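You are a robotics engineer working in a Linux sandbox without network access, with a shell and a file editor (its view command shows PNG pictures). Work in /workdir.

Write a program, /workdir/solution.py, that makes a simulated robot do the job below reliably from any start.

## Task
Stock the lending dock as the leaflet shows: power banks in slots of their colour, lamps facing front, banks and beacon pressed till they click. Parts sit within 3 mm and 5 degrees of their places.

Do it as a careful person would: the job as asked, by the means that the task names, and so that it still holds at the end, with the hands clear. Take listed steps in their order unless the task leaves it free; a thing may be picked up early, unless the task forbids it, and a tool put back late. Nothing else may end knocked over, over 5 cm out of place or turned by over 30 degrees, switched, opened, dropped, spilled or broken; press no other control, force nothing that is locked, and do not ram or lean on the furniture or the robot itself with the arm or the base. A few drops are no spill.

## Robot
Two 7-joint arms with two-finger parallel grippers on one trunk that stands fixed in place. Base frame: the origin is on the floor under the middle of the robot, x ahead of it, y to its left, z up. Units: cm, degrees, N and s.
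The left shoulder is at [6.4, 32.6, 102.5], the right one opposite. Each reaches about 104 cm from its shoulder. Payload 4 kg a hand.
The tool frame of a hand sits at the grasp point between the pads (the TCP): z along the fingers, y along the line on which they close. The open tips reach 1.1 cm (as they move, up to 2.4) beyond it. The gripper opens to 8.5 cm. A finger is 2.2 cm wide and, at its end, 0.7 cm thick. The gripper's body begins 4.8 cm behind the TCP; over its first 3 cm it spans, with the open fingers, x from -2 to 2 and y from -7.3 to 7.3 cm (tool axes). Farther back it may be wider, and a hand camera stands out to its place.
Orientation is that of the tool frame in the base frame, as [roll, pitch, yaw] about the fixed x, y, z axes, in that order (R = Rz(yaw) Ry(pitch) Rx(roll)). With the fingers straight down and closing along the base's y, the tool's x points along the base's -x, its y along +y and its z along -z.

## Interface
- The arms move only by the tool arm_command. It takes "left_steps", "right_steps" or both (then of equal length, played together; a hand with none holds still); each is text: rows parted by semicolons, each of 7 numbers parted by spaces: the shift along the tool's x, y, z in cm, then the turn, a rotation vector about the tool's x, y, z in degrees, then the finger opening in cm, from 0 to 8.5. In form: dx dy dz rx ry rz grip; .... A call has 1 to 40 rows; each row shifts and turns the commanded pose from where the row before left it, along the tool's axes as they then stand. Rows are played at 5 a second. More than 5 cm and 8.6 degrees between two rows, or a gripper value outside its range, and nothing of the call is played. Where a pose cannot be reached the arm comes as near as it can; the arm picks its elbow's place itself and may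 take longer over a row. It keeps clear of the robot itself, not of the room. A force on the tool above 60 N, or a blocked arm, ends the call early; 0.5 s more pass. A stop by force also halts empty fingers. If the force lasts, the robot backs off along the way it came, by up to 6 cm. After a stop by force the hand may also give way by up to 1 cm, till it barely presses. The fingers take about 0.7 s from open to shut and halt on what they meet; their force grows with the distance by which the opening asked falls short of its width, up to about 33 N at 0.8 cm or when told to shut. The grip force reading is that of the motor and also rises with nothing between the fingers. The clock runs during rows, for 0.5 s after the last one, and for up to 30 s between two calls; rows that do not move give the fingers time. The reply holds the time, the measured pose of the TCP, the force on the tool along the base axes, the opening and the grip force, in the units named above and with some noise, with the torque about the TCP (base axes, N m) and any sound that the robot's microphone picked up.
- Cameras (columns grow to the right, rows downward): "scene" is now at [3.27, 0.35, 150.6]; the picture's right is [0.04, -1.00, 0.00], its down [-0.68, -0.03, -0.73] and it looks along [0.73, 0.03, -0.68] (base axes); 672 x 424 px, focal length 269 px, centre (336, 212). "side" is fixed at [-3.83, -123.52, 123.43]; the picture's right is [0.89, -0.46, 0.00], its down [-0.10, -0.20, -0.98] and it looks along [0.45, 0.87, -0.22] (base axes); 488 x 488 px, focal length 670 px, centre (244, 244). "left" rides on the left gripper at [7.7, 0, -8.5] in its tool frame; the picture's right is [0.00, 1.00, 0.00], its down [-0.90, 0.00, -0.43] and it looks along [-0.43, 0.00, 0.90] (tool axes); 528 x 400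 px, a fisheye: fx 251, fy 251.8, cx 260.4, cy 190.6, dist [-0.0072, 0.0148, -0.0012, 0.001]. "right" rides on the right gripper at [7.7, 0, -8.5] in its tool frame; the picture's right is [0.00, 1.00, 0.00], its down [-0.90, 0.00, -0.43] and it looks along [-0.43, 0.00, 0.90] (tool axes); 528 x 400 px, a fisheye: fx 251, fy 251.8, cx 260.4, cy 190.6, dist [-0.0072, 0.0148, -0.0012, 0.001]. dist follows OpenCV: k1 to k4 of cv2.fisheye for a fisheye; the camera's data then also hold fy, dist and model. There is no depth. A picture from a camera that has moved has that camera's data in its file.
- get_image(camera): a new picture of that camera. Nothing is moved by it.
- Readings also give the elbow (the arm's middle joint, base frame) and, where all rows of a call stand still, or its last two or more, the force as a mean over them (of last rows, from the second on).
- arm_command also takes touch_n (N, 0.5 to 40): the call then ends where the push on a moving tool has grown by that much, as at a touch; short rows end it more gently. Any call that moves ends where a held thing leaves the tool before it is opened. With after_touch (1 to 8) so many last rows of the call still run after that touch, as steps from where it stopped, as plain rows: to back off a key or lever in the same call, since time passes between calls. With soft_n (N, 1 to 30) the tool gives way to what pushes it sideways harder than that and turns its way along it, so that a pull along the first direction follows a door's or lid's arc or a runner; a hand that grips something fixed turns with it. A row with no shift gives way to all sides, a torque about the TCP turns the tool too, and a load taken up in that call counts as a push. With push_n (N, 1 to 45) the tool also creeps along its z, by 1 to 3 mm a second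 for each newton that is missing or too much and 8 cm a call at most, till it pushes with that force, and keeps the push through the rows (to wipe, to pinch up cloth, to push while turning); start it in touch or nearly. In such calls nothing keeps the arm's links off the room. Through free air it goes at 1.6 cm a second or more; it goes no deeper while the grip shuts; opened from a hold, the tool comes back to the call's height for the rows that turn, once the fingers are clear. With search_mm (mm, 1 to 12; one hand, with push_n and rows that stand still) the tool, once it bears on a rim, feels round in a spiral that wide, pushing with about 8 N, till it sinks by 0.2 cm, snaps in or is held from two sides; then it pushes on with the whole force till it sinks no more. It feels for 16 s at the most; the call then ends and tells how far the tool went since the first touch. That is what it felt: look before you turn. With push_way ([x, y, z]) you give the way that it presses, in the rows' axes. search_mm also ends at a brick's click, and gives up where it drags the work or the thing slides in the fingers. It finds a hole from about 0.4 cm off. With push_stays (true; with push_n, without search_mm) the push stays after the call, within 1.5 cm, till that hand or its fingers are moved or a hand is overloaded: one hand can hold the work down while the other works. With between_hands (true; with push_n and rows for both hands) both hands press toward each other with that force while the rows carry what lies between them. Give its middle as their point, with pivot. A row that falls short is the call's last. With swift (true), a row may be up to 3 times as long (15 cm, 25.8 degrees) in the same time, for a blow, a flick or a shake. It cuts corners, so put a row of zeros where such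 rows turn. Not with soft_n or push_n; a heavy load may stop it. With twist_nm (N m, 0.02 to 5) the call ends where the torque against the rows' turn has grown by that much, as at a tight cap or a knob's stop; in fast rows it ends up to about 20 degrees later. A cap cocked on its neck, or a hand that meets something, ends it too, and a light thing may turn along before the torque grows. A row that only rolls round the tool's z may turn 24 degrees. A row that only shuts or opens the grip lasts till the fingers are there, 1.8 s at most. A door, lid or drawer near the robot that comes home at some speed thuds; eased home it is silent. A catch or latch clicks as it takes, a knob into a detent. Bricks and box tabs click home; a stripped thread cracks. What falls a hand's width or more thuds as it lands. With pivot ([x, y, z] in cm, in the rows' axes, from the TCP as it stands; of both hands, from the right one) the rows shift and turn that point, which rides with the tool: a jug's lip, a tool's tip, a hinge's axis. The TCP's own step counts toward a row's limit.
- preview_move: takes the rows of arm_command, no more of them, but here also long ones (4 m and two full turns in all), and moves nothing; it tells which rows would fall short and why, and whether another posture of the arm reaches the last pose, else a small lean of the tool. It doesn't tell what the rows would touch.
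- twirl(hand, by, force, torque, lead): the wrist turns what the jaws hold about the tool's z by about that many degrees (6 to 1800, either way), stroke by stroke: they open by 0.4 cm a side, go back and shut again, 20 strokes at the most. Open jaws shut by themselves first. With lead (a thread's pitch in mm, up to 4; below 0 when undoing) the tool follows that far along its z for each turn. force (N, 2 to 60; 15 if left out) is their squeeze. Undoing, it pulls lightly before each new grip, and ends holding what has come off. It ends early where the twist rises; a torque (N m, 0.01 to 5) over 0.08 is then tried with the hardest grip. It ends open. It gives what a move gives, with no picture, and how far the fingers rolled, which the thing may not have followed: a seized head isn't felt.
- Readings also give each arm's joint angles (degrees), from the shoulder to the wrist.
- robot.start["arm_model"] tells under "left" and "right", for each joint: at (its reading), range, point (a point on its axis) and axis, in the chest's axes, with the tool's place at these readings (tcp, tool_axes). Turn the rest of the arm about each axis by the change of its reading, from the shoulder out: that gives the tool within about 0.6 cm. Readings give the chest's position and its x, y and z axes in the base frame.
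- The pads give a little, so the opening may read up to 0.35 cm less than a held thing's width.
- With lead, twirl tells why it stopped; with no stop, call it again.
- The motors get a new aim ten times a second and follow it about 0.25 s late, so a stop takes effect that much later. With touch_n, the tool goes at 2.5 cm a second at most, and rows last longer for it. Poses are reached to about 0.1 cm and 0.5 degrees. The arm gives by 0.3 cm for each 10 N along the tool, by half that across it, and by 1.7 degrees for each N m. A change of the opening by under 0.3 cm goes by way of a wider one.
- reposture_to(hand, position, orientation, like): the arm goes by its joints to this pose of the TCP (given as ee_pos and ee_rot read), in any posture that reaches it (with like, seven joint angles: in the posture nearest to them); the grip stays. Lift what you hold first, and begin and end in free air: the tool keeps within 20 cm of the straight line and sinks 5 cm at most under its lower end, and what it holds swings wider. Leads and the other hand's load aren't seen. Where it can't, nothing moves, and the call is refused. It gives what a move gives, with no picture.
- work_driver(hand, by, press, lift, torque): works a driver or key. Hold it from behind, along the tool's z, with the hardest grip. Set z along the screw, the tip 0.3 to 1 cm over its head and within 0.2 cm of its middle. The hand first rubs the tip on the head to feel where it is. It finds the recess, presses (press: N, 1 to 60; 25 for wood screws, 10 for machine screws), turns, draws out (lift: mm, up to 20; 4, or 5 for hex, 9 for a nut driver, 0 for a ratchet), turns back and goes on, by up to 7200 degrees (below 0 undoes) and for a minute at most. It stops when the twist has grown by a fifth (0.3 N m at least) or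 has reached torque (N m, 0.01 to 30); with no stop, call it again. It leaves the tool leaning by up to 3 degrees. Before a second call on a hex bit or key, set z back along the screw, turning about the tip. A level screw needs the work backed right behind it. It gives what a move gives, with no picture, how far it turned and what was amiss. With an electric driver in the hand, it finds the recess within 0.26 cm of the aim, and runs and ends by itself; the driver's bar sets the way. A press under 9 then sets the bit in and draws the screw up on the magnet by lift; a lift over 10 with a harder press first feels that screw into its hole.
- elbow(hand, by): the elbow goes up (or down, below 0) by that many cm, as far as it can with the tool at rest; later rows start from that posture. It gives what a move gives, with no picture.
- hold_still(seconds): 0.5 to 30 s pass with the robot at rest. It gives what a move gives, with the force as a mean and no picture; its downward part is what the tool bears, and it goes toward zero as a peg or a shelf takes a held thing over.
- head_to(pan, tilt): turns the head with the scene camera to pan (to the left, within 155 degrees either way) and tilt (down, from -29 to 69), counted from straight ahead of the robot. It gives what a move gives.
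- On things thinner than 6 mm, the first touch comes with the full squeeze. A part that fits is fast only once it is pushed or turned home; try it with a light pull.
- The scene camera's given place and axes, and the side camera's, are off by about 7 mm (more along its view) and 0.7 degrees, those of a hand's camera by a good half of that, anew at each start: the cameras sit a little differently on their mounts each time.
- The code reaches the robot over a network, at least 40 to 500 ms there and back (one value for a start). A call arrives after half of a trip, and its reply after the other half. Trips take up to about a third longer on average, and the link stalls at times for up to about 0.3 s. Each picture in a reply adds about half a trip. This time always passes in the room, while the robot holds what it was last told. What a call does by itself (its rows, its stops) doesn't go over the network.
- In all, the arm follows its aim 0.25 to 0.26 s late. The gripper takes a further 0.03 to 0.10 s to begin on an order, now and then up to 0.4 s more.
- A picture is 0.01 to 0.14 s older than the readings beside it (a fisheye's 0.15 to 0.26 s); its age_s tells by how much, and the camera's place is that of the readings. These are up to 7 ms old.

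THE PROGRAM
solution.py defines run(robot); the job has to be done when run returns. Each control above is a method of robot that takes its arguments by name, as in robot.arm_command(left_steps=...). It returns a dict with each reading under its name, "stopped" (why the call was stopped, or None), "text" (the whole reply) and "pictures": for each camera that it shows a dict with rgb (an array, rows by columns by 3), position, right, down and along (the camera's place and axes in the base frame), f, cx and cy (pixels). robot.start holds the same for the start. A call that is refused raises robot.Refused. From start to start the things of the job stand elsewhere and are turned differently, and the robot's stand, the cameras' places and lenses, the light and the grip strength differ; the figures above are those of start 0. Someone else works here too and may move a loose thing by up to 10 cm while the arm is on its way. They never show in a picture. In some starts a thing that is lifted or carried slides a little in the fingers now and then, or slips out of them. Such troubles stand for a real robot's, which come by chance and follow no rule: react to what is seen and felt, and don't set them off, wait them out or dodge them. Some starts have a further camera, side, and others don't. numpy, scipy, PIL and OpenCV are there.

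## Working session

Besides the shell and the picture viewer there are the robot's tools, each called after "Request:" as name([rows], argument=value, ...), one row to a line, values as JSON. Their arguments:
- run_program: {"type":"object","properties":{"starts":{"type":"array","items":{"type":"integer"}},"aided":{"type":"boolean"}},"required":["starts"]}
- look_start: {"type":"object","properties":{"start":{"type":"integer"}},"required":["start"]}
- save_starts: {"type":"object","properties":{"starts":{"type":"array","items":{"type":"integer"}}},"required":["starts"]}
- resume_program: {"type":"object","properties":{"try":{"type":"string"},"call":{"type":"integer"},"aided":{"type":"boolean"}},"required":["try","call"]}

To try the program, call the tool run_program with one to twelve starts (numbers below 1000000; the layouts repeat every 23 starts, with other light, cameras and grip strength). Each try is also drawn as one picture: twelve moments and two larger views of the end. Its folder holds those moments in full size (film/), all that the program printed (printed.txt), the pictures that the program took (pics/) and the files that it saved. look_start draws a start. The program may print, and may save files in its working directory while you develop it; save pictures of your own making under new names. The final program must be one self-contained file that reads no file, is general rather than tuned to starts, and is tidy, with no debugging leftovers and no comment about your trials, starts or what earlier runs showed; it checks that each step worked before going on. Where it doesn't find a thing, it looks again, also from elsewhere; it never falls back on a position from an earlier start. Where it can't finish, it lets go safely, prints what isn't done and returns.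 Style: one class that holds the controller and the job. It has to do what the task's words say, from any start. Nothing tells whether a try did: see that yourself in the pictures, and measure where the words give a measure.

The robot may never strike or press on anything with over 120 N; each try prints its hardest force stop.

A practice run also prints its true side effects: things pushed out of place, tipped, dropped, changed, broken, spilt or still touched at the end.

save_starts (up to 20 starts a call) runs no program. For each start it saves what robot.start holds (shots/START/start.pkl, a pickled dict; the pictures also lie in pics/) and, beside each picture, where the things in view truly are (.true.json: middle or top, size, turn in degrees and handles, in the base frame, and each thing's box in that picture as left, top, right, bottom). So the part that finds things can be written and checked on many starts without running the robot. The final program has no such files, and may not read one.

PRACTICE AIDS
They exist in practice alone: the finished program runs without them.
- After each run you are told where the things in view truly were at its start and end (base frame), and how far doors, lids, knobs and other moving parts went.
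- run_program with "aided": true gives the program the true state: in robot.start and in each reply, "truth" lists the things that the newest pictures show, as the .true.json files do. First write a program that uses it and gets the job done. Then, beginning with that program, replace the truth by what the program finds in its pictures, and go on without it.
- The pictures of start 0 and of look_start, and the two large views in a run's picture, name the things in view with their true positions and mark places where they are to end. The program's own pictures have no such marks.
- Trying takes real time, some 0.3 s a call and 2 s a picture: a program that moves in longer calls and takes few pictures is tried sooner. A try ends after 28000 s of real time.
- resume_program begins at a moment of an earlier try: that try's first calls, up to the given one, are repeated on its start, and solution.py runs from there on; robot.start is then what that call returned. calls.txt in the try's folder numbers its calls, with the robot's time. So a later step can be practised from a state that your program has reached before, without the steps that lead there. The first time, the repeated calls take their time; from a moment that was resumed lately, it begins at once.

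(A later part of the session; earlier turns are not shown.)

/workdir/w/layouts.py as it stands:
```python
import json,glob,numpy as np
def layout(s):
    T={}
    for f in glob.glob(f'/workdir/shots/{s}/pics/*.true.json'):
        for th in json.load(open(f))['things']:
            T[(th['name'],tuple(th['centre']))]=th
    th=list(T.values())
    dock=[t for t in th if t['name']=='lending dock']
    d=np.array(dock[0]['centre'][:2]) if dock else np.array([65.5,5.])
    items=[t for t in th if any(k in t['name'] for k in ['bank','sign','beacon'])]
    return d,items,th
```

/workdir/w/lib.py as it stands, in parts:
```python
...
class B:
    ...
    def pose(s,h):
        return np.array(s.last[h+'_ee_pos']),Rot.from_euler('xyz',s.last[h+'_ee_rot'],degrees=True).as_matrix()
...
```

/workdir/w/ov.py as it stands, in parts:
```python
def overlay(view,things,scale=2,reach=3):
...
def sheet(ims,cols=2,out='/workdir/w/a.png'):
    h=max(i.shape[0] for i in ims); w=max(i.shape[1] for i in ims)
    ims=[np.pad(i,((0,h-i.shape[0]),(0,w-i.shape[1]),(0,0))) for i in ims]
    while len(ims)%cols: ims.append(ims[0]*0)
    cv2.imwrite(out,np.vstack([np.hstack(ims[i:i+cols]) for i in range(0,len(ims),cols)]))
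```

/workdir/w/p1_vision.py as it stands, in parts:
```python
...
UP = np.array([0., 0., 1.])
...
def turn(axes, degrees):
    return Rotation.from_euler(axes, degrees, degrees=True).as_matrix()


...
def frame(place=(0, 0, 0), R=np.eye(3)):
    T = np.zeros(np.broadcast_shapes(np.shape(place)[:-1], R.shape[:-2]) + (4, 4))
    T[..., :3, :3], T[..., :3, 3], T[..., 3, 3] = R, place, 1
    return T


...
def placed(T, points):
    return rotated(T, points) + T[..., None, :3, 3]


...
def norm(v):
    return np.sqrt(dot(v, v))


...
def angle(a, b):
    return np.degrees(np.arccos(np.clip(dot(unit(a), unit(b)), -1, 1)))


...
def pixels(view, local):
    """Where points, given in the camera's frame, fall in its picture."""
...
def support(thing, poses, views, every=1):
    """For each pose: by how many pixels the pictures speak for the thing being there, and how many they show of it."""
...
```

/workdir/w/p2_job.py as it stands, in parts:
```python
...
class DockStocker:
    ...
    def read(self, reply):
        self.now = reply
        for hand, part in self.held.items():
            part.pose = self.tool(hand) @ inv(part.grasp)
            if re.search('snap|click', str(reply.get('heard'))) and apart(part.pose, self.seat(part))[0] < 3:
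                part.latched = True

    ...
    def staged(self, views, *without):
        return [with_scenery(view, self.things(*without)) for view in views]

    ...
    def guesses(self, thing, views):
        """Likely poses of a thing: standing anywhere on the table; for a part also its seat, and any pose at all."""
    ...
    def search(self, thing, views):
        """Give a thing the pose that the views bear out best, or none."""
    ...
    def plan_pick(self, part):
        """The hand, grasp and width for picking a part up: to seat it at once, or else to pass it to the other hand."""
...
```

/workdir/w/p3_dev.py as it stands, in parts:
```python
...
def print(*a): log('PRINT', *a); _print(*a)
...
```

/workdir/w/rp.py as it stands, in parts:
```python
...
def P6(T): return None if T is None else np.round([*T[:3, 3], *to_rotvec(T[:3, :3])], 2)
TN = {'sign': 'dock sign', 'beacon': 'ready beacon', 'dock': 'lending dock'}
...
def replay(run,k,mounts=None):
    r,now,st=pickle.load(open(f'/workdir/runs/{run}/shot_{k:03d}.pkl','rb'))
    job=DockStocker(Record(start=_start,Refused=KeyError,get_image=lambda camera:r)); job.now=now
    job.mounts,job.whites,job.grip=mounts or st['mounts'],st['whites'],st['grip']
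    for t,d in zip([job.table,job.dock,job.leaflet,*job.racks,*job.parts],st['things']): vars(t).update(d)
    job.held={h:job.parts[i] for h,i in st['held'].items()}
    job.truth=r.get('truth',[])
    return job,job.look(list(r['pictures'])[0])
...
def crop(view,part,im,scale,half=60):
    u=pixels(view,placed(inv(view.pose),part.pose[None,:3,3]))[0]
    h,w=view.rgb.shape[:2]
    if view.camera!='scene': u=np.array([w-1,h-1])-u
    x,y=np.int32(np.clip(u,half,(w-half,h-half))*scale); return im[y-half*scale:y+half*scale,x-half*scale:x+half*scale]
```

```bash
cd /workdir/w; sed -n 420,680p p2_job.py; cat p3_dev.py x_drop.py build.sh lg.sh rp.py brief.py
```

```text
        gaps = [clearance(drawn_back(tools, distance), boxes, things) for distance in (0, 2, 4.5, HOVER)]
        return crowding(np.min(gaps, 0), least, least + .25)

    def seating(self, hand, part, grasps, widths, costs, surcharge=lambda some: 0):
        """The cheapest of the grasps with which the hand can seat the part: total cost, index and the seat's pose."""
        things, options = self.things(part), []
        glance = angle(placed(grasps, HAND_CAMERA[None])[:, 0] + 5 * UP, UP)
        for seat, extra in self.seat_poses(part):
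            tools = seat @ grasps
            quick = costs + extra + self.reach_costs(hand, tools) + .6 * np.maximum(0, 20 - glance)
            if not options or quick.min() < min(option[0] for option in options):
                options.append((*cheapest(quick, lambda some: surcharge(some) + self.access_costs(
                    tools[some], widths[some], RELEASE, things, .1)), seat))
        return min(options, key=lambda option: option[0])

    def passing_costs(self, giving, taking, width_given, width_taken):
        """A cost for how narrowly one hand's grasps, in the part's frame, leave room for the other hand's grasp."""
        shapes = {width: hand_boxes(width, SPARE) for width in {*width_given, width_taken}}
        boxes, taker = np.array([shapes[width] for width in width_given]), shapes[width_taken]
        gaps = [clearance(backed_off(giving, one), boxes, [Record(pose=backed_off(taking, other), boxes=taker)])
                for one, other in ((0, 0), (0, 4), (0, 10), (4, 0), (10, 0))]
        return crowding(np.min(gaps, 0), 1, 3)

    def plan_pick(self, part):
        """The hand, grasp and width for picking a part up: to seat it at once, or else to pass it to the other hand."""
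        grasps, widths, costs = grasps_of(part)
        tools, things, plans = part.pose @ grasps, self.things(part), []

        def access(some):
            return self.access_costs(tools[some], widths[some], SPARE, things, .08)

        picking = {hand: costs + self.reach_costs(hand, tools) - 10 * HANDS[hand] * np.tanh(part.pose[1, 3] / 30) + 10
                   for hand in HANDS}
        for hand in HANDS:
            plans.append((*self.seating(hand, part, grasps, widths, picking[hand], access)[:2], hand))
        for hand in HANDS if min(plans)[0] > PASSING else ():
            cost, taken, _ = self.seating(OTHER[hand], part, grasps, widths, costs)
            total = picking[hand] + cost + PASSING
            plans.append((*cheapest(total, lambda some: access(some) + self.passing_costs(
                grasps[some], grasps[taken], widths[some], widths[taken])), hand))
        cost, best, hand = min(plans)
        if cost >= IMPOSSIBLE:
            raise RuntimeError('no hand can get hold of it')
        return hand, grasps[best], widths[best]

    def plan_passing(self, giver, part):
        """The other hand's grasp and its width, and the part's pose in the air at which the two hands meet."""
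        taker = OTHER[giver]
        grasps, widths, costs = grasps_of(part)
        cost, best, _ = self.seating(taker, part, grasps, widths, costs, lambda some: self.passing_costs(
            grasps[some], part.grasp, widths[some], part.width))
        places = [(self.dock.pose[0, 3] + x, y, self.table_height() + z) for x in (-18, -8) for y in (-8, 8) for z in (22, 30)]
        meetings = frame(np.array(places)[:, None], self.orientations[:4000]).reshape(-1, 4, 4)
        tools = {giver: meetings @ part.grasp, taker: meetings @ grasps[best]}
        costs = sum(self.strain(hand, tools[hand]) + self.strain(hand, backed_off(tools[hand], 12))
                    + .3 * angle(tools[hand][:, :3, 2], np.array([.4, -HANDS[hand], -1])) for hand in HANDS)
        things = self.things(part)
        total, meeting = cheapest(costs, lambda some: sum(
            crowding(clearance(backed_off(tools[hand][some], back), hand_boxes(WIDE_OPEN), things), 3, 6)
            for hand in HANDS for back in (0, 12)))
        if cost + total >= IMPOSSIBLE:
            raise RuntimeError('the hands find no way to pass it')
        return grasps[best], widths[best], meetings[meeting]

    # ------------------------------------------------------------ handling a part

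    def close_on(self, hand, part, grasp, width):
        """Bring the open fingers round the part, feeling for anything in the way, and shut them."""
        goal = part.pose @ grasp
        start = self.tool(hand)
        if self.move(hand, goal, 2, touch_n=6):
            self.settle(hand, goal, .1)
        elif apart(self.tool(hand), goal)[0] < .5:
            self.move(hand, shifted(self.tool(hand), .3 * unit(start[:3, 3] - goal[:3, 3])))
        else:
            self.move(hand, start)
            raise RuntimeError('the fingers met something on the way to it')
        self.fingers(hand, 0)
        if abs(self.now[hand + '_opening'] - width) > min(.6, .7 * width):
            self.fingers(hand, width + 2 * SPARE)
            self.move(hand, start)
            raise RuntimeError('the fingers did not get it')
        part.grasp, part.width, self.held = grasp, width, {hand: part}

    def pick(self, part, just_found):
        """Take a close look at the part from over the grasp, grasp it and lift it clear; gives the hand."""
        for _ in range(3):
            hand, grasp, width = self.plan_pick(part)
            self.park(OTHER[hand])
            self.grip[hand] = min(WIDE_OPEN, width + 2 * SPARE)
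            self.travel(hand, drawn_back(part.pose @ grasp, HOVER))
            views = self.staged([self.look(hand)], part)
            if not self.confirm(part, views) and not just_found:
                raise RuntimeError('it is not where it was')
            if not self.tell_facing(part, views):
                break
        else:
            raise RuntimeError('its front is not to be told from its back')
        self.move(hand, drawn_back(part.pose @ grasp, HOVER / 2 + 1))
        self.close_on(hand, part, grasp, width)
        part.latched = False
        if not self.move(hand, shifted(self.tool(hand), 4 * UP), 1.5, touch_n=20):
            raise RuntimeError('it does not come free')
        return hand

    def pass_over(self, giver, part):
        taker = OTHER[giver]
        grasp, width, meeting = self.plan_passing(giver, part)
        self.park(taker)
        self.travel(giver, meeting @ part.grasp)
        self.grip[taker] = min(WIDE_OPEN, width + 2.5)
        self.travel(taker, backed_off(meeting @ grasp, 12))
        self.move(taker, backed_off(meeting @ grasp, 8))
        self.measure_hold(giver, [self.look(hand) for hand in HANDS])
        if apart(part.pose, meeting)[1] > 45:
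            self.move(taker, backed_off(meeting @ grasp, 12))
            return giver
        self.move(taker, backed_off(part.pose @ grasp, 6))
        given = part.width
        self.close_on(taker, part, grasp, width)
        self.fingers(giver, given + 2 * SPARE)
        self.move(giver, backed_off(self.tool(giver), 12))
        self.park(giver)
        return taker

    def line_up(self, hand, part, seat, thorough):
        """Hold the part over its seat, and measure it and the dock in the same pictures. Gives the seat's pose."""
        before = self.dock.pose
        self.travel(hand, shifted(seat, (self.depth(part) + 2.2) * UP) @ part.grasp)
        views = [self.look(hand)]
        pose, _, share = fit(self.dock, before, self.staged(views, self.dock), (.15, .15, .1, .01, .01, .2), reaches=(5, 3, 2))
        if share > .3:
            self.dock.pose = pose
        slid, share = self.measure_hold(hand, views) if part.marks and not thorough else (np.inf, 0)
        if slid > .3 or share < .6:
            views.append(self.look_at(OTHER[hand], part.pose[:3, 3], (-1, .8 * HANDS[OTHER[hand]], .6), 27))
            self.read(self.robot.hold_still(seconds=.5))
            self.check_hold(hand)
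            self.measure_hold(hand, [self.look(hand), views[1]])
        return self.dock.pose @ inv(before) @ seat

    def depth(self, part):
        """How deep a seated part reaches into the dock."""
        return self.dock.pose[2, 3] + self.dock.stands - self.seat(part)[2, 3] + np.max(part.boxes[:, 1, 2] - part.boxes[:, 0, 2])

    def insert(self, hand, part, seat):
        """Feel the part into its seat and press it home; if that fails, draw it out again and give false."""
        home, depth = seat @ part.grasp, self.depth(part)
        above = shifted(home, (depth + .4) * UP)

        def height():
            return part.pose[2, 3] - seat[2, 3]

        if self.move(hand, above, 2, touch_n=5):
            self.settle(hand, above, .05)
        else:
            return False
        if not self.move(hand, shifted(self.tool(hand), -UP), .4, touch_n=5) and height() > depth - .3:
            down = (-self.tool(hand)[2, :3]).tolist()
            self.play(hand, [self.tool(hand)] * 2, push_n=10, search_mm=6, push_way=down)
        if height() < depth - .3 and not part.latched:
            self.move(hand, shifted(self.tool(hand), -(height() + .9) * UP), .7, touch_n=8 if part.name == 'sign' else 25)
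        if part.latched or part.name == 'sign' and height() < .3:
            return True
        self.move(hand, shifted(self.tool(hand), .3 * UP))
        comes_out = self.move(hand, shifted(self.tool(hand), (depth + 1.5 - height()) * UP), 1, touch_n=12)
        part.latched = not comes_out and height() < .3
        return part.latched

    def release(self, hand, spare):
        self.held.pop(hand, None)
        if self.grip[hand] == 0:
            self.fingers(hand, self.now[hand + '_opening'] + 2 * spare)
            self.move(hand, drawn_back(self.tool(hand), HOVER), 2)

    def set_down(self, hand):
        """Lower what the hand holds onto a free spot of the table."""
        part = self.held[hand]
        part.width = self.now[hand + '_opening']
        self.park(OTHER[hand])
        low = np.concatenate([placed(part.pose, corners(block)) for block in part.boxes])[:, 2].min()
        spots = np.mgrid[-26:-10:4, -32:33:4, 0:1].reshape(3, -1).T + self.dock.pose[:3, 3] * (1, 1, 0)
        tools = frame(spots + (self.table_height() + 4 + self.tool(hand)[2, 3] - low) * UP, self.tool(hand)[:3, :3])
        gap = self.room(hand, tools, self.things(part, self.table) + self.limb(OTHER[hand]))
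        self.travel(hand, tools[np.argmin(self.strain(hand, tools) + crowding(gap, 1, 8))])
        self.move(hand, shifted(self.tool(hand), -8 * UP), 1, touch_n=4)

    def free_hands(self):
        """Put down whatever is held, and park both hands."""
        for hand in HANDS:
            if hand in self.held and self.now[hand + '_opening'] > .15:
                with contextlib.suppress(RuntimeError, self.robot.Refused):
                    self.set_down(hand)
            self.release(hand, SPARE)
        for hand in HANDS:
            self.park(hand)

    def bring(self, part, just_found):
        """Take one part from where it is to its seat, and see that it stays there."""
        hand = self.pick(part, just_found)
        for attempt in range(5):
            cost, _, seat = self.seating(hand, part, part.grasp[None], np.array([part.width]), np.zeros(1))
            if cost > 2 * PASSING:
                hand = self.pass_over(hand, part)
                continue
            seat = self.line_up(hand, part, seat, attempt > 0)
            if apart(part.pose, seat)[1] < 30 and self.insert(hand, part, seat):
                break
        else:
            raise RuntimeError('it does not go into its seat')
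        self.release(hand, RELEASE)
        part.pose, part.grasp = seat, None
        if not (self.confirm(part, self.staged([self.look(hand)], part)) and self.is_home(part)):
            raise RuntimeError('it is not to be seen in its seat')

    # ------------------------------------------------------------ the job

    def stock(self, part):
        """Seat a part, looking for it anew after each mishap."""
        for attempt in range(5):
            try:
                if attempt or part.pose is None:
                    self.free_hands()
                    self.find_again(part)
                if part.pose is None:
                    raise RuntimeError('it is not to be seen')
                if not self.is_home(part):
                    self.bring(part, attempt > 0)
                part.pose, part.seated = self.seat(part), True
                return
            except (RuntimeError, self.robot.Refused) as mishap:
                print(f'{part.name}: {mishap}')

    def run(self):
        try:
            for hand in HANDS:
                self.unwind(hand)
                self.park(hand)
            self.survey()
            for part in self.parts:
                self.stock(part)
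        except (RuntimeError, self.robot.Refused) as mishap:
            print(f'Stopped: {mishap}')
        with contextlib.suppress(RuntimeError, self.robot.Refused):
            self.free_hands()
        undone = [part.name for part in self.parts if not part.seated]
        print('Not in the dock: ' + ', '.join(undone) if undone else 'The dock is stocked.')


def run(robot):
    DockStocker(robot).run()


# ================================================================ DEVELOPMENT ONLY
import pickle, time, traceback
np.set_printoptions(suppress=True, linewidth=220, precision=2)
_LOG = open('log.txt', 'w')
_TN = {'sign': 'dock sign', 'beacon': 'ready beacon', 'dock': 'lending dock'}
_print = print
def log(*a): _LOG.write(' '.join(map(str, a)) + '\n'); _LOG.flush()
def print(*a): log('PRINT', *a); _print(*a)
def P6(T): return None if T is None else np.round([*T[:3, 3], *to_rotvec(T[:3, :3])], 2)
def _state(j):
    th = [j.table, j.dock, j.leaflet, *j.racks, *j.parts]
    return dict(mounts=j.mounts, whites=j.whites, grip=j.grip, held={h: [q is p for q in j.parts].index(True) for h, p in j.held.items()},
                things=[{k: v for k, v in vars(t).items() if k in ('pose', 'facing', 'grasp', 'width', 'seated')} for t in th])
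class Spy:
    def __init__(s, r): s.r = r; s.start = r.start; s.Refused = r.Refused; s.n = 0; s.truth = []; s.job = None; s.calls = 0
    def __getattr__(s, name):
        def call(**kw):
            s.calls += 1
            try: r = getattr(s.r, name)(**kw)
            except s.Refused as e: log('   REFUSED', name, e); raise
            if name == 'get_image':
                s.n += 1; s.truth = r.get('truth', [])
                if KEEP: pickle.dump((r, s.job.now, _state(s.job)), open(f'shot_{s.n:03d}.pkl', 'wb'))
                log(f'   pic {s.n} call {s.calls}', kw['camera'])
            elif name == 'preview_move':
                if any('short' in k for k in r): log('   PREVIEW', r['text'][:400])
            else:
                odd = [l[:90] for l in r['text'].split('\n') if not l.startswith(('left_', 'right_', 'chest', 'head ', 'clock', 'stops so', 'left joints', 'right joints'))]
                h = kw.get('hand') or ('left' if 'left_steps' in kw else 'right')
                if odd: log('   !', s.calls, r['clock'], h, odd, r[h + '_ee_pos'], r[h + '_wrist_force'], r[h + '_opening'])
            return r
        return call
def _err(job, part):
    c = [t for t in job.robot.truth if _TN.get(part.name, part.name + ' power') in t['name']]
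    if not c or part.pose is None: return ''
    t = min(c, key=lambda t: norm(t['centre'] - part.pose[:3, 3]))
    return f"err {np.round(part.pose[:3, 3] - t['centre'], 2)} yaw {wrap(np.degrees(np.arctan2(-part.pose[0, 1], part.pose[1, 1])) - t['yaw'] - 90):.1f} tilt {angle(part.pose[:3, 2], UP):.1f}/{t['tilt']}"
def _wrap(name, after):
    f = getattr(DockStocker, name)
    def g(self, *a, **k):
        t = time.process_time(); r = f(self, *a, **k); m = after(self, r, *a)
        if m is not None: log(f"{self.now['clock']:6.1f} {name}({time.process_time() - t:.1f}s)", m)
        return r
    setattr(DockStocker, name, g)
_fit = fit
def fit(*a, **k):
    r = _fit(*a, **k); fit.share = round(r[2], 2); return r
_support = support
def support(t, poses, *a):
    r = _support(t, poses, *a)
    if len(poses) == 1: support.seen.append((round(r[0][0] / max(r[1][0], 1), 2), getattr(fit, 'share', 0)))
    return r
support.seen = []
def _seen():
    o = ' '.join(f'{a}/{b}' for a, b in support.seen[-2:]); support.seen = []; return o
_wrap('search', lambda s, r, t, v: f'{t.name} {P6(t.pose)} {np.round(t.facing)} {_err(s, t)} [{_seen()}]')
_wrap('survey', lambda s, r: f"dock {P6(s.dock.pose)} mounts {' '.join(str(P6(m)) for m in s.mounts.values())}")
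_wrap('plan_pick', lambda s, r, p: f'{p.name} {r[0]} at {r[1][:3, 3]} z {r[1][:3, 2]} cam {r[1][:3, 0]} w {r[2]}')
_wrap('plan_passing', lambda s, r, h, p: f'at {r[0][:3, 3]} z {r[0][:3, 2]} cam {r[0][:3, 0]} w {r[1]} meet {P6(r[2])}')
_wrap('confirm', lambda s, r, p, v: f'{p.name} {r} {fit.share} {np.round(p.facing)} {_err(s, p)}')
_wrap('measure_hold', lambda s, r, h, v: f'{len(v)} views slid {r[0]:.2f} share {r[1]:.2f} G {s.held[h].grasp[:3, 3]} {np.round(s.held[h].facing)} {_err(s, s.held[h])}')
_wrap('line_up', lambda s, r, h, p, *a: f'dock {P6(s.dock.pose)}')
_wrap('insert', lambda s, r, h, p, seat: f"{r} click {p.latched} off {np.round(p.pose[:3, 3] - seat[:3, 3], 2)} F {s.now[h + '_wrist_force']}")
_wrap('unwind', lambda s, r, h: f"{h} {s.now[h + '_joint angles']}")
_wrap('travel', lambda s, r, h, g: f"{h} {np.round(g[:3, 3])} z {g[:3, 2]} j {np.round(s.now[h + '_joint angles']).astype(int)} model {np.round(s.posture(h, g)[1:])} off {np.round(apart(s.tool(h), g), 1)}" if VERBOSE else None)
def run(robot):
    spy = Spy(robot); job = spy.job = DockStocker(spy)
    try: job.run()
    except Exception: log(traceback.format_exc()); raise
    log('END', job.now['clock'], 'cpu', time.process_time())

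_line_up = DockStocker.line_up
def line_up(self, hand, part, seat, thorough):
    k = [p is part for p in self.parts].index(True)
    if k in DROP and not getattr(part, 'dropped', False):
        part.dropped = True
        rnd = np.random.default_rng(int(abs(self.robot.start['left_ee_pos'][0]) * 100) + k + SEED)
        poses = self.route(hand, shifted(seat, (self.depth(part) + 2.2) * UP) @ part.grasp)
        f = rnd.uniform(*FRACTION)
        self.play(hand, [*self.way(self.tool(hand), poses[0], 3), *poses[1:max(1, int(f * len(poses)))]])
        log('DROPPING', part.name, round(f, 2), P6(part.pose))
        held, self.held = self.held, {}
        self.fingers(hand, part.width + .8); self.play(hand, [self.tool(hand)] * 3); self.held = held
        self.fingers(hand, 0)
    return _line_up(self, hand, part, seat, thorough)
DockStocker.line_up = line_up
#!/bin/bash
# usage: build.sh [final | 'python settings' [extra file]]
cd /workdir
if [ "$1" = final ]; then cat w/p1_vision.py w/p2_job.py > solution.py; else
( cat w/p1_vision.py w/p2_job.py w/p3_dev.py; echo "KEEP=False; VERBOSE=False"; echo "$1"; [ -n "$2" ] && cat $2 ) > solution.py; fi
python3 -c "import ast;ast.parse(open('solution.py').read())" && wc -l solution.py
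#!/bin/bash
# condensed log
cut -c1-${2:-170} /workdir/runs/$1/log.txt | grep -v "heard: snap\|line_up\|changed by as much" | awk '/^   pic/{printf "[%s]",$2; next}{print}'
# replay helper: job, view = replay(run, shot)
import sys,time,pickle,glob,re; sys.path.insert(0,'/workdir/w')
for f in ('p1_vision','p2_job','ov'): exec(open(f'/workdir/w/{f}.py').read())
np.set_printoptions(suppress=True,linewidth=200,precision=2)
def P6(T): return None if T is None else np.round([*T[:3, 3], *to_rotvec(T[:3, :3])], 2)
TN = {'sign': 'dock sign', 'beacon': 'ready beacon', 'dock': 'lending dock'}
_start=pickle.load(open('/workdir/shots/0/start.pkl','rb'))
def replay(run,k,mounts=None):
    r,now,st=pickle.load(open(f'/workdir/runs/{run}/shot_{k:03d}.pkl','rb'))
    job=DockStocker(Record(start=_start,Refused=KeyError,get_image=lambda camera:r)); job.now=now
    job.mounts,job.whites,job.grip=mounts or st['mounts'],st['whites'],st['grip']
    for t,d in zip([job.table,job.dock,job.leaflet,*job.racks,*job.parts],st['things']): vars(t).update(d)
    job.held={h:job.parts[i] for h,i in st['held'].items()}
    job.truth=r.get('truth',[])
    return job,job.look(list(r['pictures'])[0])
def truth(job,part):
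    c=[t for t in job.truth if TN.get(part.name,part.name+' power') in t['name']]
    if not c: return None
    t=min(c,key=lambda t:norm(t['centre']-part.pose[:3,3])); return frame(t['centre'],turn('z',t['yaw']+90))
def crop(view,part,im,scale,half=60):
    u=pixels(view,placed(inv(view.pose),part.pose[None,:3,3]))[0]
    h,w=view.rgb.shape[:2]
    if view.camera!='scene': u=np.array([w-1,h-1])-u
    x,y=np.int32(np.clip(u,half,(w-half,h-half))*scale); return im[y-half*scale:y+half*scale,x-half*scale:x+half*scale]
# only the unusual lines of logs
import sys,re,glob,numpy as np
for run in sys.argv[1:]:
  for d in sorted(glob.glob(f'/workdir/runs/{run}*')):
    print('==',d.split('/')[-1]); pic=0
    for l in open(d+'/log.txt'):
        l=l.rstrip(); m=re.match(r'\s+pic (\d+)',l)
        if m: pic=m[1]; continue
        e=re.search(r'err \[([^\]]*)\]',l); err=np.abs(np.array(e[1].split(),float)).max() if e else 0
        odd=err>.22 or re.search('PRINT|END|REFUSED|PREVIEW|DROPP|Trace|Error|plan_passing|first touch|blocked|thud|False',l) and 'True click False' not in l
        if 'insert' in l and 'True click False' in l: odd=abs(float(re.search(r'off \[([^\]]*)\]',l)[1].split()[2]))>.25
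        m=re.search(r'slid ([\d.]+) share ([\d.]+)',l)
        if m and (float(m[1])>.3 or float(m[2])<.65): odd=True
        m=re.search(r'confirm\S* \w+ True ([\d.]+)',l)
        if m and float(m[1])<.6: odd=True
        m=re.search(r'search\(([\d.]+)s',l)
        if m and float(m[1])>7: odd=True
        if 'unwind' in l and float(l.split()[0])>30: odd=True
        if l.startswith('   !') and not re.search('heard: snap|changed by as much',l): odd=True
        if odd: print(f'[{pic}]',re.sub(r'\s+',' ',l)[:190])
```

```bash
cd /workdir; du -sh runs; df -h . | tail -1; grep -n "DROPPING\|search\|PRINT" runs/013_start3/log.txt | sed -n '11,200p' | cut -c1-170 | head -70; python3 - <<'E'
import pickle
r,now,st=pickle.load(open('/workdir/runs/013_start3/shot_050.pkl','rb'))
print(r['truth'][0]); print([t['name'] for t in r['truth']])
E
```

```text
1.3G	runs
/dev/vda        252G  2.7G   79G   4% /
24: 108.1 search(4.2s) teal [65.36 27.17 79.99  0.01  0.01 -7.81] [13.  3.  0.  0.] err [ 0.06  0.07 -0.21] yaw 0.2 tilt 0.0/0 [0.8/0.93]
29:DROPPING teal 0.24 [  54.63  -20.56   94.61    0.01   -0.15 -172.  ]
31:PRINT teal: it is not in the fingers
33: 173.1 search(0.3s) teal [  57.13  -21.55   80.01    0.      0.01 -172.74] [ 0. -1.  0.  0.] err [ 2.33 -1.15 -2.59] yaw 3.3 tilt 0.0/0 [0.87/1.0]
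37: 211.5 search(5.0s) teal [  54.86  -20.48   82.48   -0.29    0.53 -173.98] [ 6. -2.  0. -1.] err [ 0.06 -0.08 -0.12] yaw 2.0 tilt 0.4/0 [-0.74/0.16 0.69/0.79]
51:DROPPING red 0.15 [ 59.37 -23.26  95.03   0.13   0.18 -16.4 ]
53:PRINT red: it is not in the fingers
56: 309.9 search(0.9s) red [  54.05  -33.04   80.88   94.34   45.65 -116.96] [ 0.  0. -0.  0.] err [-4.35  2.96  6.08] yaw -9.5 tilt 81.7/90 [-0.89/0.16 0.86/0.84]
60: 348.3 search(5.4s) red [ 58.45 -35.96  74.74  98.1   46.13 -99.96] [ 13.   0. -11.   0.] err [ 0.05  0.04 -0.06] yaw -0.5 tilt 89.8/90 [-0.7/0.27 0.88/0.99]
75:DROPPING yellow 0.37 [ 55.6   23.58  94.82  -0.23   0.11 130.5 ]
77:PRINT yellow: it is not in the fingers
80: 459.0 search(1.2s) yellow [ 54.03  18.61  77.55 -79.7   75.6   66.07] [0. 0. 0. 0.] err [-0.37  0.01  0.65] yaw 10.2 tilt 100.9/65 [-0.9/0.19 0.87/0.88]
84: 494.6 search(5.8s) yellow [ 54.39  18.68  76.73  46.68 -53.15  73.07] [  0. -13.   0.  -3.] err [-0.01  0.08 -0.17] yaw -0.2 tilt 65.3/65 [-0.77/0.16 0.99/0.96]
104:DROPPING yellow 0.67 [ 58.05 -13.35  96.25  -0.09   0.2   -4.8 ]
106:PRINT yellow: it is not in the fingers
109: 676.9 search(1.1s) yellow [ 66.78 -18.47  79.54  70.53  82.73 -64.88] [ 0.  0. -1.  0.] err [-2.52 -0.07  2.74] yaw 35.9 tilt 100.2/67 [-0.66/0.82 0.74/0.77]
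113: 713.1 search(3.8s) yellow [  69.31  -18.33   76.65   68.95   39.47 -105.38] [21.  1. -3.  0.] err [ 0.01  0.07 -0.15] yaw -0.3 tilt 66.7/67 [-0.74/0.22 0.96/0.99]
127:DROPPING teal 0.74 [57.94  6.76 96.01 -0.   -0.1  -2.  ]
129:PRINT teal: it is not in the fingers
131: 813.9 search(0.4s) teal [  59.46    7.19   80.     -0.     -0.   -177.69] [ 0. -1.  0.  0.] err [ 1.46  0.39 -6.4 ] yaw -178.7 tilt 0.0/0 [0.89/0.83]
135: 851.7 search(5.3s) teal [  58.01    6.81   83.06 -179.89   -1.81   -1.49] [ 0.  0. -7. -3.] err [ 0.01  0.01 -3.34] yaw -179.8 tilt 179.0/0 [-0.63/0.1 0.53/0.6]
140:PRINT teal: the fingers met something on the way to it
142: 877.6 search(0.4s) teal [  59.39    7.1    80.     -0.     -0.   -178.76] [ 0. -1.  0.  0.] err [ 1.49  0.4  -6.4 ] yaw 178.2 tilt 0.0/0 [0.94/0.91]
146: 915.5 search(5.8s) teal [  57.95    6.79   80.03 -179.87   -6.84   -0.01] [ 0.  0. -6. -2.] err [ 0.05  0.09 -6.37] yaw -178.6 tilt 180.0/0 [-0.7/0.09 0.26/0.64]
151:PRINT teal: the fingers met something on the way to it
153: 940.6 search(0.4s) teal [63.2  13.4  79.99  0.    0.   22.28] [1. 0. 0. 0.] err [ 6.2   1.7  -6.41] yaw 7.3 tilt 0.0/0 [0.93/0.82]
158: 980.7 search(4.8s) teal [56.99 11.72 86.17 -0.05 -0.17 15.16] [15.  5. -2.  1.] err [-0.01  0.02 -0.23] yaw 0.2 tilt 0.2/0 [-0.8/0.08 0.64/0.86]
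172:DROPPING red 0.21 [59.64 27.49 86.32 -0.09  0.21 -7.9 ]
173:PRINT red: it is not in the fingers
175:1059.3 search(0.3s) red [ 60.98  39.35  79.99   0.    -0.   -10.84] [0. 0. 0. 0.] err [-0.32  0.15  0.59] yaw 177.2 tilt 0.0/180 [0.87/0.94]
179:1085.6 search(1.5s) red [  61.36   39.28   79.63 -179.5    13.17    0.07] [  2.   0. -10.  -8.] err [0.06 0.08 0.23] yaw -0.4 tilt 180.0/180 [0.75/0.91 0.88/0.8]
199:DROPPING beacon 0.58 [ 55.67 -15.66  90.83  -0.17   0.42  -9.2 ]
201:PRINT beacon: it is not in the fingers
204:1249.3 search(1.2s) beacon [ 46.07 -12.85  88.65   7.19  59.89 -12.41] [0. 0. 0. 0.] err [-9.73  2.75 11.95] yaw -5.7 tilt 60.2/0 [-1.0/0.0 0.7/0.67]
208:1292.3 search(5.8s) beacon [ 55.83 -15.63  76.61  -0.99   0.22 -16.42] [0. 0. 0. 0.] err [ 0.03 -0.03 -0.09] yaw -8.4 tilt 1.0/0 [-0.99/0.0 0.95/0.94]
212:1334.1 search(4.3s) beacon [ 55.82 -15.56  76.55   0.65   0.45 -16.42] [0. 0. 0. 0.] err [ 0.02  0.04 -0.15] yaw -8.4 tilt 0.8/0 [-0.99/0.0 0.99/1.0]
213:PRINT beacon: no hand can get hold of it
215:1334.1 search(0.9s) beacon [ 47.5  -13.29  86.66   7.08  63.64 -11.34] [0. 0. 0. 0.] err [-8.3   2.31  9.96] yaw -4.7 tilt 63.9/0 [-1.0/0.0 0.77/0.77]
219:1388.4 search(5.3s) beacon [ 55.8  -15.71  76.63  -3.31   2.19 -16.36] [0. 0. 0. 0.] err [-0.   -0.11 -0.07] yaw -8.3 tilt 4.0/0 [-1.0/0.0 0.94/0.95]
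224:1432.8 search(5.3s) beacon [ 55.78 -15.55  76.56   0.16   0.77 -16.42] [0. 0. 0. 0.] err [-0.02  0.05 -0.14] yaw -8.4 tilt 0.8/0 [-0.98/0.0 0.96/1.0]
225:PRINT beacon: no hand can get hold of it
227:1432.8 search(1.3s) beacon [ 54.57 -15.5   78.29  -0.    -0.   -16.42] [0. 0. 0. 0.] err [-1.23  0.1   1.59] yaw -8.4 tilt 0.0/0 [-1.0/0.0 0.56/0.63]
231:1488.9 search(5.5s) beacon [ 55.82 -15.6   76.55  -0.33   0.02 -16.42] [0. 0. 0. 0.] err [ 0.02  0.   -0.15] yaw -8.4 tilt 0.3/0 [-0.99/0.0 0.96/0.99]
232:PRINT beacon: no hand can get hold of it
234:1488.9 search(1.2s) beacon [ 48.49 -13.67  85.31   2.38  42.09  -6.18] [0. 0. 0. 0.] err [-7.31  1.93  8.61] yaw 1.5 tilt 42.1/0 [-1.0/0.0 0.7/0.71]
238:1546.9 search(5.2s) beacon [ 55.81 -15.71  76.64  -3.11   1.02 -16.4 ] [0. 0. 0. 0.] err [ 0.01 -0.11 -0.06] yaw -8.4 tilt 3.3/0 [-1.0/0.0 0.93/0.98]
239:PRINT beacon: no hand can get hold of it
243:DROPPING sign 0.34 [70.56 23.06 88.35  0.09 -0.1  -6.77]
244:PRINT sign: it is not in the fingers
246:1601.6 search(1.3s) sign [  79.3    25.77   73.47 -123.47   18.44   50.99] [0. 0. 0. 0.] err [ 0.8   0.37 -2.53] yaw 157.4 tilt 117.5/110 [-1.0/0.0 0.84/0.43]
247:PRINT sign: the left hand finds no place to look from
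249:1601.6 search(1.3s) sign [  78.49   25.09   74.7  -133.21    6.1    11.55] [0. 0. 0. 0.] err [-0.01 -0.31 -1.3 ] yaw -178.4 tilt 132.9/110 [-1.0/0.0 0.73/0.58]
250:PRINT sign: the left hand finds no place to look from
252:1601.6 search(1.1s) sign [ 80.08  26.    75.13  -1.13 -72.48  -6.07] [0. 0. 0. 0.] err [ 1.58  0.6  -0.87] yaw 7.8 tilt 72.4/110 [-1.0/0.0 0.78/0.72]
253:PRINT sign: the left hand finds no place to look from
255:1601.6 search(1.3s) sign [ 79.7   25.99  75.37  -3.05 -71.06  -7.42] [0. 0. 0. 0.] err [ 1.2   0.59 -0.63] yaw 5.7 tilt 71.1/110 [-1.0/0.0 0.82/0.69]
259:1634.1 search(5.8s) sign [ 78.46  25.46  75.63 140.49 -15.62  99.46] [0. 0. 0. 0.] err [-0.04  0.06 -0.37] yaw -179.6 tilt 109.4/110 [-0.93/0.0 0.88/0.71]
260:PRINT sign: no hand can get hold of it
261:PRINT Not in the dock: beacon, sign
{'name': 'dock sign', 'centre': [71.2, 26.3, 80.3], 'size': [12.0, 0.6, 10.0], 'yaw': -98.0, 'tilt': 0, 'foot_top_z': [75.3, 85.3]}
['dock sign', 'red power bank', 'teal power bank', 'yellow power bank', 'yellow power bank', 'red power bank', 'teal power bank', 'ready beacon', 'lending dock', 'returns rack', 'returns rack', 'leaflet']
```

```bash
cd /workdir; cat w/ov.py; cat w/t5.py; for s in 3 9; do awk '/^   pic/{printf "%s%s ",$2,substr($5,1,1); next} /DROPPING/{print "\nDROP",$2}' runs/013_start$s/log.txt; echo; done
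```

```text
def overlay(view,things,scale=2,reach=3):
    im=np.uint8(np.clip(cv2.resize(view.rgb,None,fx=scale,fy=scale,interpolation=cv2.INTER_CUBIC)*220,0,255))[...,::-1].copy()
    for t in things:
        for p in t.patches:
            if not p.crisp: continue
            L=inv(view.pose)@t.pose
            for u in pixels(view,placed(L,outline(p,L)[0])): cv2.circle(im,tuple(np.int32(np.rint((u+.5)*scale-.5).clip(-1e4,1e4))),1,(255,0,0),-1)
            if hasattr(view,'depth'):
                for u in edges(p,t.patches,t.pose,view,reach)[1]: cv2.circle(im,tuple(np.int32(np.rint((u+.5)*scale-.5))),1,(0,255,0),-1)
    return im[::-1,::-1] if view.camera!='scene' else im
def sheet(ims,cols=2,out='/workdir/w/a.png'):
    h=max(i.shape[0] for i in ims); w=max(i.shape[1] for i in ims)
    ims=[np.pad(i,((0,h-i.shape[0]),(0,w-i.shape[1]),(0,0))) for i in ims]
    while len(ims)%cols: ims.append(ims[0]*0)
    cv2.imwrite(out,np.vstack([np.hstack(ims[i:i+cols]) for i in range(0,len(ims),cols)]))
import sys,time,pickle; sys.path.insert(0,'/workdir/w')
exec(open('/workdir/w/p1_vision.py').read()); exec(open('/workdir/w/p2_job.py').read())
from layouts import layout
np.set_printoptions(suppress=True,linewidth=200,precision=2)
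def world(s):
    job=DockStocker(Record(start=pickle.load(open(f'/workdir/shots/{s}/start.pkl','rb'))))
    d,items,th=layout(s); job.dock.pose=frame((*d,77.5)); TN={'sign':'dock sign','beacon':'ready beacon'}
    pose=lambda t:frame(t['centre'],turn('z',t['yaw']+90))
    for n,p in enumerate(job.parts):
        c=[t for t in items if TN.get(p.name,p.name+' power') in t['name']]
        p.pose=pose((min if n in (0,1,3) else max)(c,key=lambda t:t['centre'][1]))
    job.racks[0].pose=job.parts[7].pose@frame((-8.7,0,-4.7)); job.racks[1].pose=job.parts[6].pose@frame((8.8,0,-2.9))
    for t in th:
        if 'leaflet' in t['name']: job.leaflet.pose=pose(t)@frame((-9.7,0,78-t['centre'][2])) if abs(t['yaw']+90)<45 else None
    st=job.now; j=DockStocker(Record(start=st,get_image=lambda camera:st)); v=j.look('scene'); j.search(j.dock,[v]); j.find_leaflet(v)
    job.leaflet.pose=job.dock.pose@inv(j.dock.pose)@j.leaflet.pose
    return job
if __name__=='__main__':
  for s in eval(sys.argv[1]):
    job=world(s); o=[]; t0=time.time()
    for p in job.parts:
        try:
            h,G,w=job.plan_pick(p); c=job.seating(h,p,G[None],np.array([w]),np.zeros(1))
            o.append(f"{h[0]}{w:g}:{angle(G[:3,2],-UP):.0f},{G[2,3]:.1f},{c[0]:.0f}")
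        except RuntimeError as e: o.append('FAIL')
        p.pose=job.seat(p)
    print(s,*o,job.leaflet.pose is not None,round(time.time()-t0))
1s 2l 3l 4l 5l 6l 7r 8r 9r 10r 11r 12r 
DROP teal
13s 14r 15r 16r 17r 18r 19r 20r 
DROP red
21s 22r 23r 24r 25r 26r 27r 28l 
DROP yellow
29s 30l 31l 32l 33l 34l 35r 36r 37l 38r 39r 40r 
DROP yellow
41s 42r 43r 44r 45r 46r 47r 48l 
DROP teal
49s 50l 51l 52l 53l 54s 55l 56l 57l 58l 59s 60l 61l 62l 63l 64l 65l 66l 
DROP red
67s 68l 69l 70l 71l 72l 73r 74r 75l 76r 77r 78r 
DROP beacon
79s 80r 81r 82r 83r 84r 85r 86s 87r 88r 89r 90r 91r 92r 93s 94r 95r 96r 97s 98r 99r 100r 101l 
DROP sign
102s 103s 104s 105s 106l 107l 108l 
1s 2l 3l 4l 5l 6l 7r 8r 9r 10r 11r 12r 
DROP teal
13s 14r 15r 16r 17s 18r 19r 20r 21s 22r 23r 24r 25s 26r 27r 28r 29r 
DROP red
30s 31r 32r 33r 34r 35r 36s 37r 38r 39r 40r 41r 42l 43r 44r 45l 
DROP yellow
46s 47l 48l 49l 50l 51l 52l 53r 
DROP yellow
54s 55r 56r 57r 58r 59r 60l 61r 62r 63l 
DROP teal
64s 65l 66l 67l 68l 69l 70r 71r 72l 73r 74r 75l 
DROP red
76s 77l 78l 79l 80l 81l 82l 83r 
DROP beacon
84s 85l 86l 87l 88l 89l 90l 91s 92l 93l 94l 95l 96l 97l 98s 99l 100l 101l 102l 103l 104l 105s 106l 107l 108l 109l 110l 111l 112r 
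DROP sign
113s 114r 115r 116r 117s 118r 119r 120r 121s 122r 123r 124r 125s 
```

```bash
cd /workdir/w; cat > t6.py <<'E'
exec(open('/workdir/w/rp.py').read())
ims=[]
for run,k in (('013_start9',84),('013_start3',79),('012_start18',1),('012_start2',1)):
    job,v=replay(run,k); im=np.uint8(np.clip(v.rgb*220,0,255))[...,::-1].copy()
    for x in range(20,121,20):
        for y in range(-80,81,20):
            u=pixels(v,placed(inv(v.pose),np.array([[x,y,74.]])))[0]
            cv2.circle(im,tuple(np.int32(u)),2,(0,0,255),-1)
            if y==0 or x==40: cv2.putText(im,f'{x},{y}',tuple(np.int32(u)),0,.35,(0,0,0))
    ims.append(im)
sheet(ims)
E
python3 t6.py
```

```text
(no output)
```

View /workdir/w/a.png

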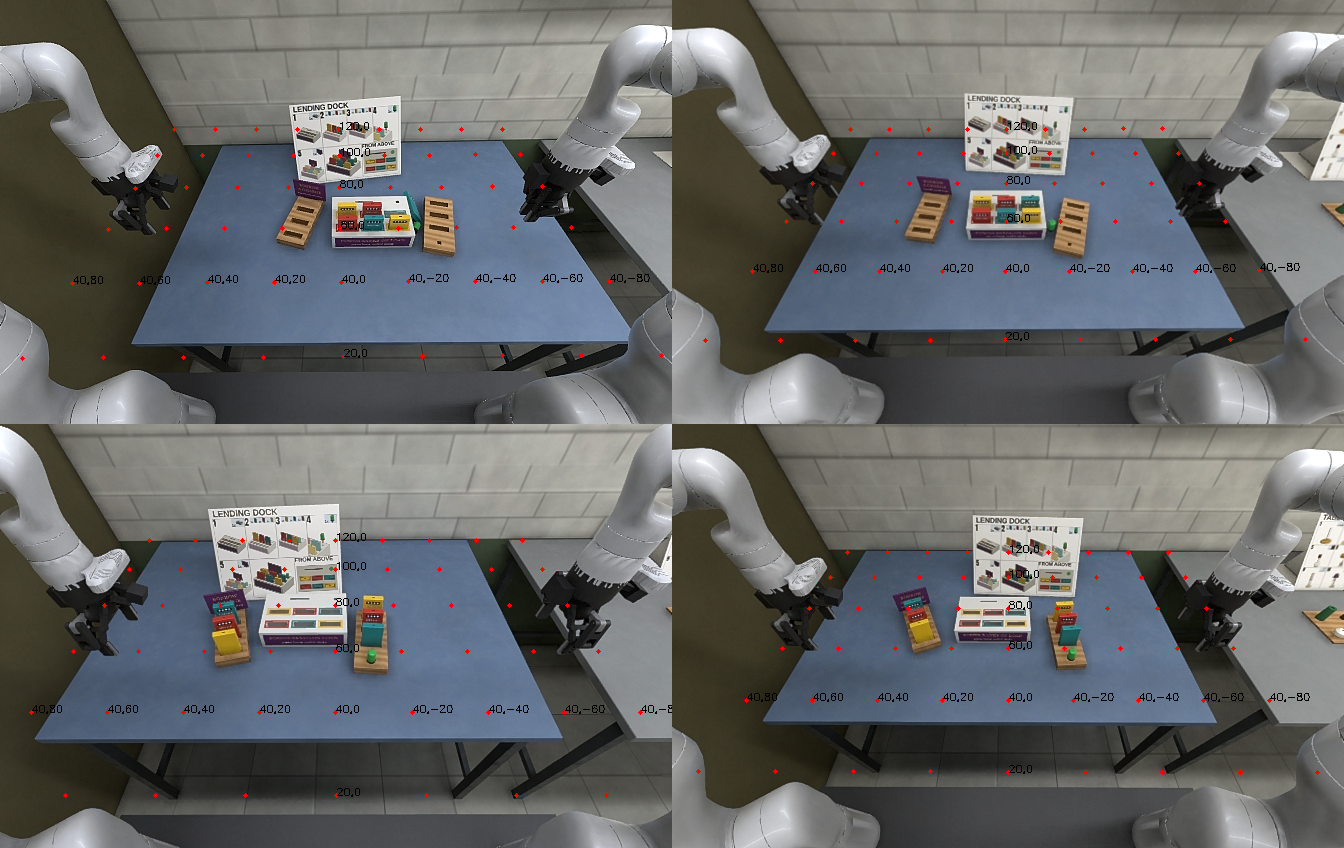

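```bash
cd /workdir/w; cat > t9.py <<'E'
# replay searches for fallen parts
exec(open('/workdir/w/rp.py').read())
EP=[('013_start3',s,p) for s,p in [((13,14,15,16),0),((21,22,23,24),1),((29,30,31,32),2),((41,42,43,44),3),((49,50,51,52),4),((54,55,56,57),4),((59,60,61,62),4),((67,68,69,70),5),((79,80,81,82),6),((79,83,84,85),6),((105,106,107,108),7)]]
EP+=[('013_start9',s,p) for s,p in [((13,14,15,16),0),((17,18,19,20),0),((30,31,32,33),1),((36,37,38,39),1),((46,47,48,49),2),((54,55,56,57),3),((64,65,66,67),4),((76,77,78,79),5),((84,85,86,87),6),((84,88,89,90),6),((113,114,115,116),7)]]
exec(open('/workdir/w/more_ep.py').read())
def episode(run,shots,p):
    rs=[replay(run,k) for k in shots]; job=rs[-1][0]; views=[v for _,v in rs]; part=job.parts[p]
    job.table.pose[:2,3]=job.dock.pose[:2,3]+(6,0)
    tr=[t for j,_ in rs for t in j.truth if TN.get(part.name,part.name+' power') in t['name']]
    others=[q for q in job.parts if q is not part and q.name==part.name and q.pose is not None]
    tr=[t for t in tr if all(norm(t['centre']-q.pose[:3,3])>1 for q in others)]
    return job,views,part,tr[-1] if tr else None
if __name__=='__main__':
  for n in eval(sys.argv[1]) if len(sys.argv)>1 else range(len(EP)):
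    job,views,part,t=episode(*EP[n]); o=''
    job.search(part,views[:1]); o+='head '+('None' if part.pose is None else f"{norm(part.pose[:2,3]-t['centre'][:2]):.1f}")
    t0=time.time(); job.search(part,views); dt=time.time()-t0
    if part.pose is None: print(n,part.name,o,'NOT FOUND',t['centre']); continue
    try: h,G,w=job.plan_pick(part); pl=f'{h} w{w} at {G[:3,3]} z {(part.pose@G)[:3,2]}'
    except RuntimeError: pl='NO GRASP'
    print(n,part.name,o,f"{dt:.0f}s err",part.pose[:3,3]-t['centre'],f"tilt {angle(part.pose[:3,2],UP):.0f}/{t['tilt']}",pl,flush=True)
E
touch more_ep.py; cat > t6.py <<'E'
__name__='x'; exec(open('/workdir/w/t9.py').read())
ims=[]
for n in (4,13):
    job,views,part,t=episode(*EP[n]); part.pose=None; vs=job.staged(views)
    T=frame(np.array(t['centre'])-.2*UP,turn('z',t['yaw']+90)); print(t,support(part,T[None],vs))
    for g in job.guesses(part,vs): print(P6(g),support(part,g[None],vs))
    part.pose=T
    for v in vs[1:]:
        ims.append(crop(v,part,overlay(v,[part],1),1,130))
    for v in vs[1:]:
        ims.append(crop(v,part,np.uint8(np.repeat((v.evidence[part.name][::-1,::-1,None]+1)*127,3,2)),1,130))
sheet(ims,6)
E
python3 t6.py
```

```text
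{'name': 'teal power bank', 'centre': [58.0, 6.8, 86.4], 'size': [6.0, 1.7, 10.8], 'yaw': -89.0, 'tilt': 0, 'foot_top_z': [81.0, 91.8]} (array([11427.12]), array([18212.81]))
[58.21  6.68 80.    0.    0.    3.28] (array([3890.76]), array([7369.88]))
[55.34  0.01 80.69  0.    0.    0.05] (array([-5837.1]), array([9210.92]))
[ 57.99   6.93  83.53  -8.01   1.63 179.73] (array([8147.96]), array([13980.8]))
{'name': 'red power bank', 'centre': [61.8, -20.7, 86.4], 'size': [6.0, 1.7, 10.8], 'yaw': -96.0, 'tilt': 0, 'foot_top_z': [81.0, 91.8]} (array([10807.64]), array([14686.57]))
[ 62.17 -20.76  79.96   0.     0.    -9.36] (array([4735.48]), array([6685.16]))
[60.77 -9.98 80.56  0.    0.   -0.04] (array([-2728.58]), array([5056.35]))
[  90.71  -12.33   79.17  107.11   15.01 -124.28] (array([371.51]), array([466.38]))
```

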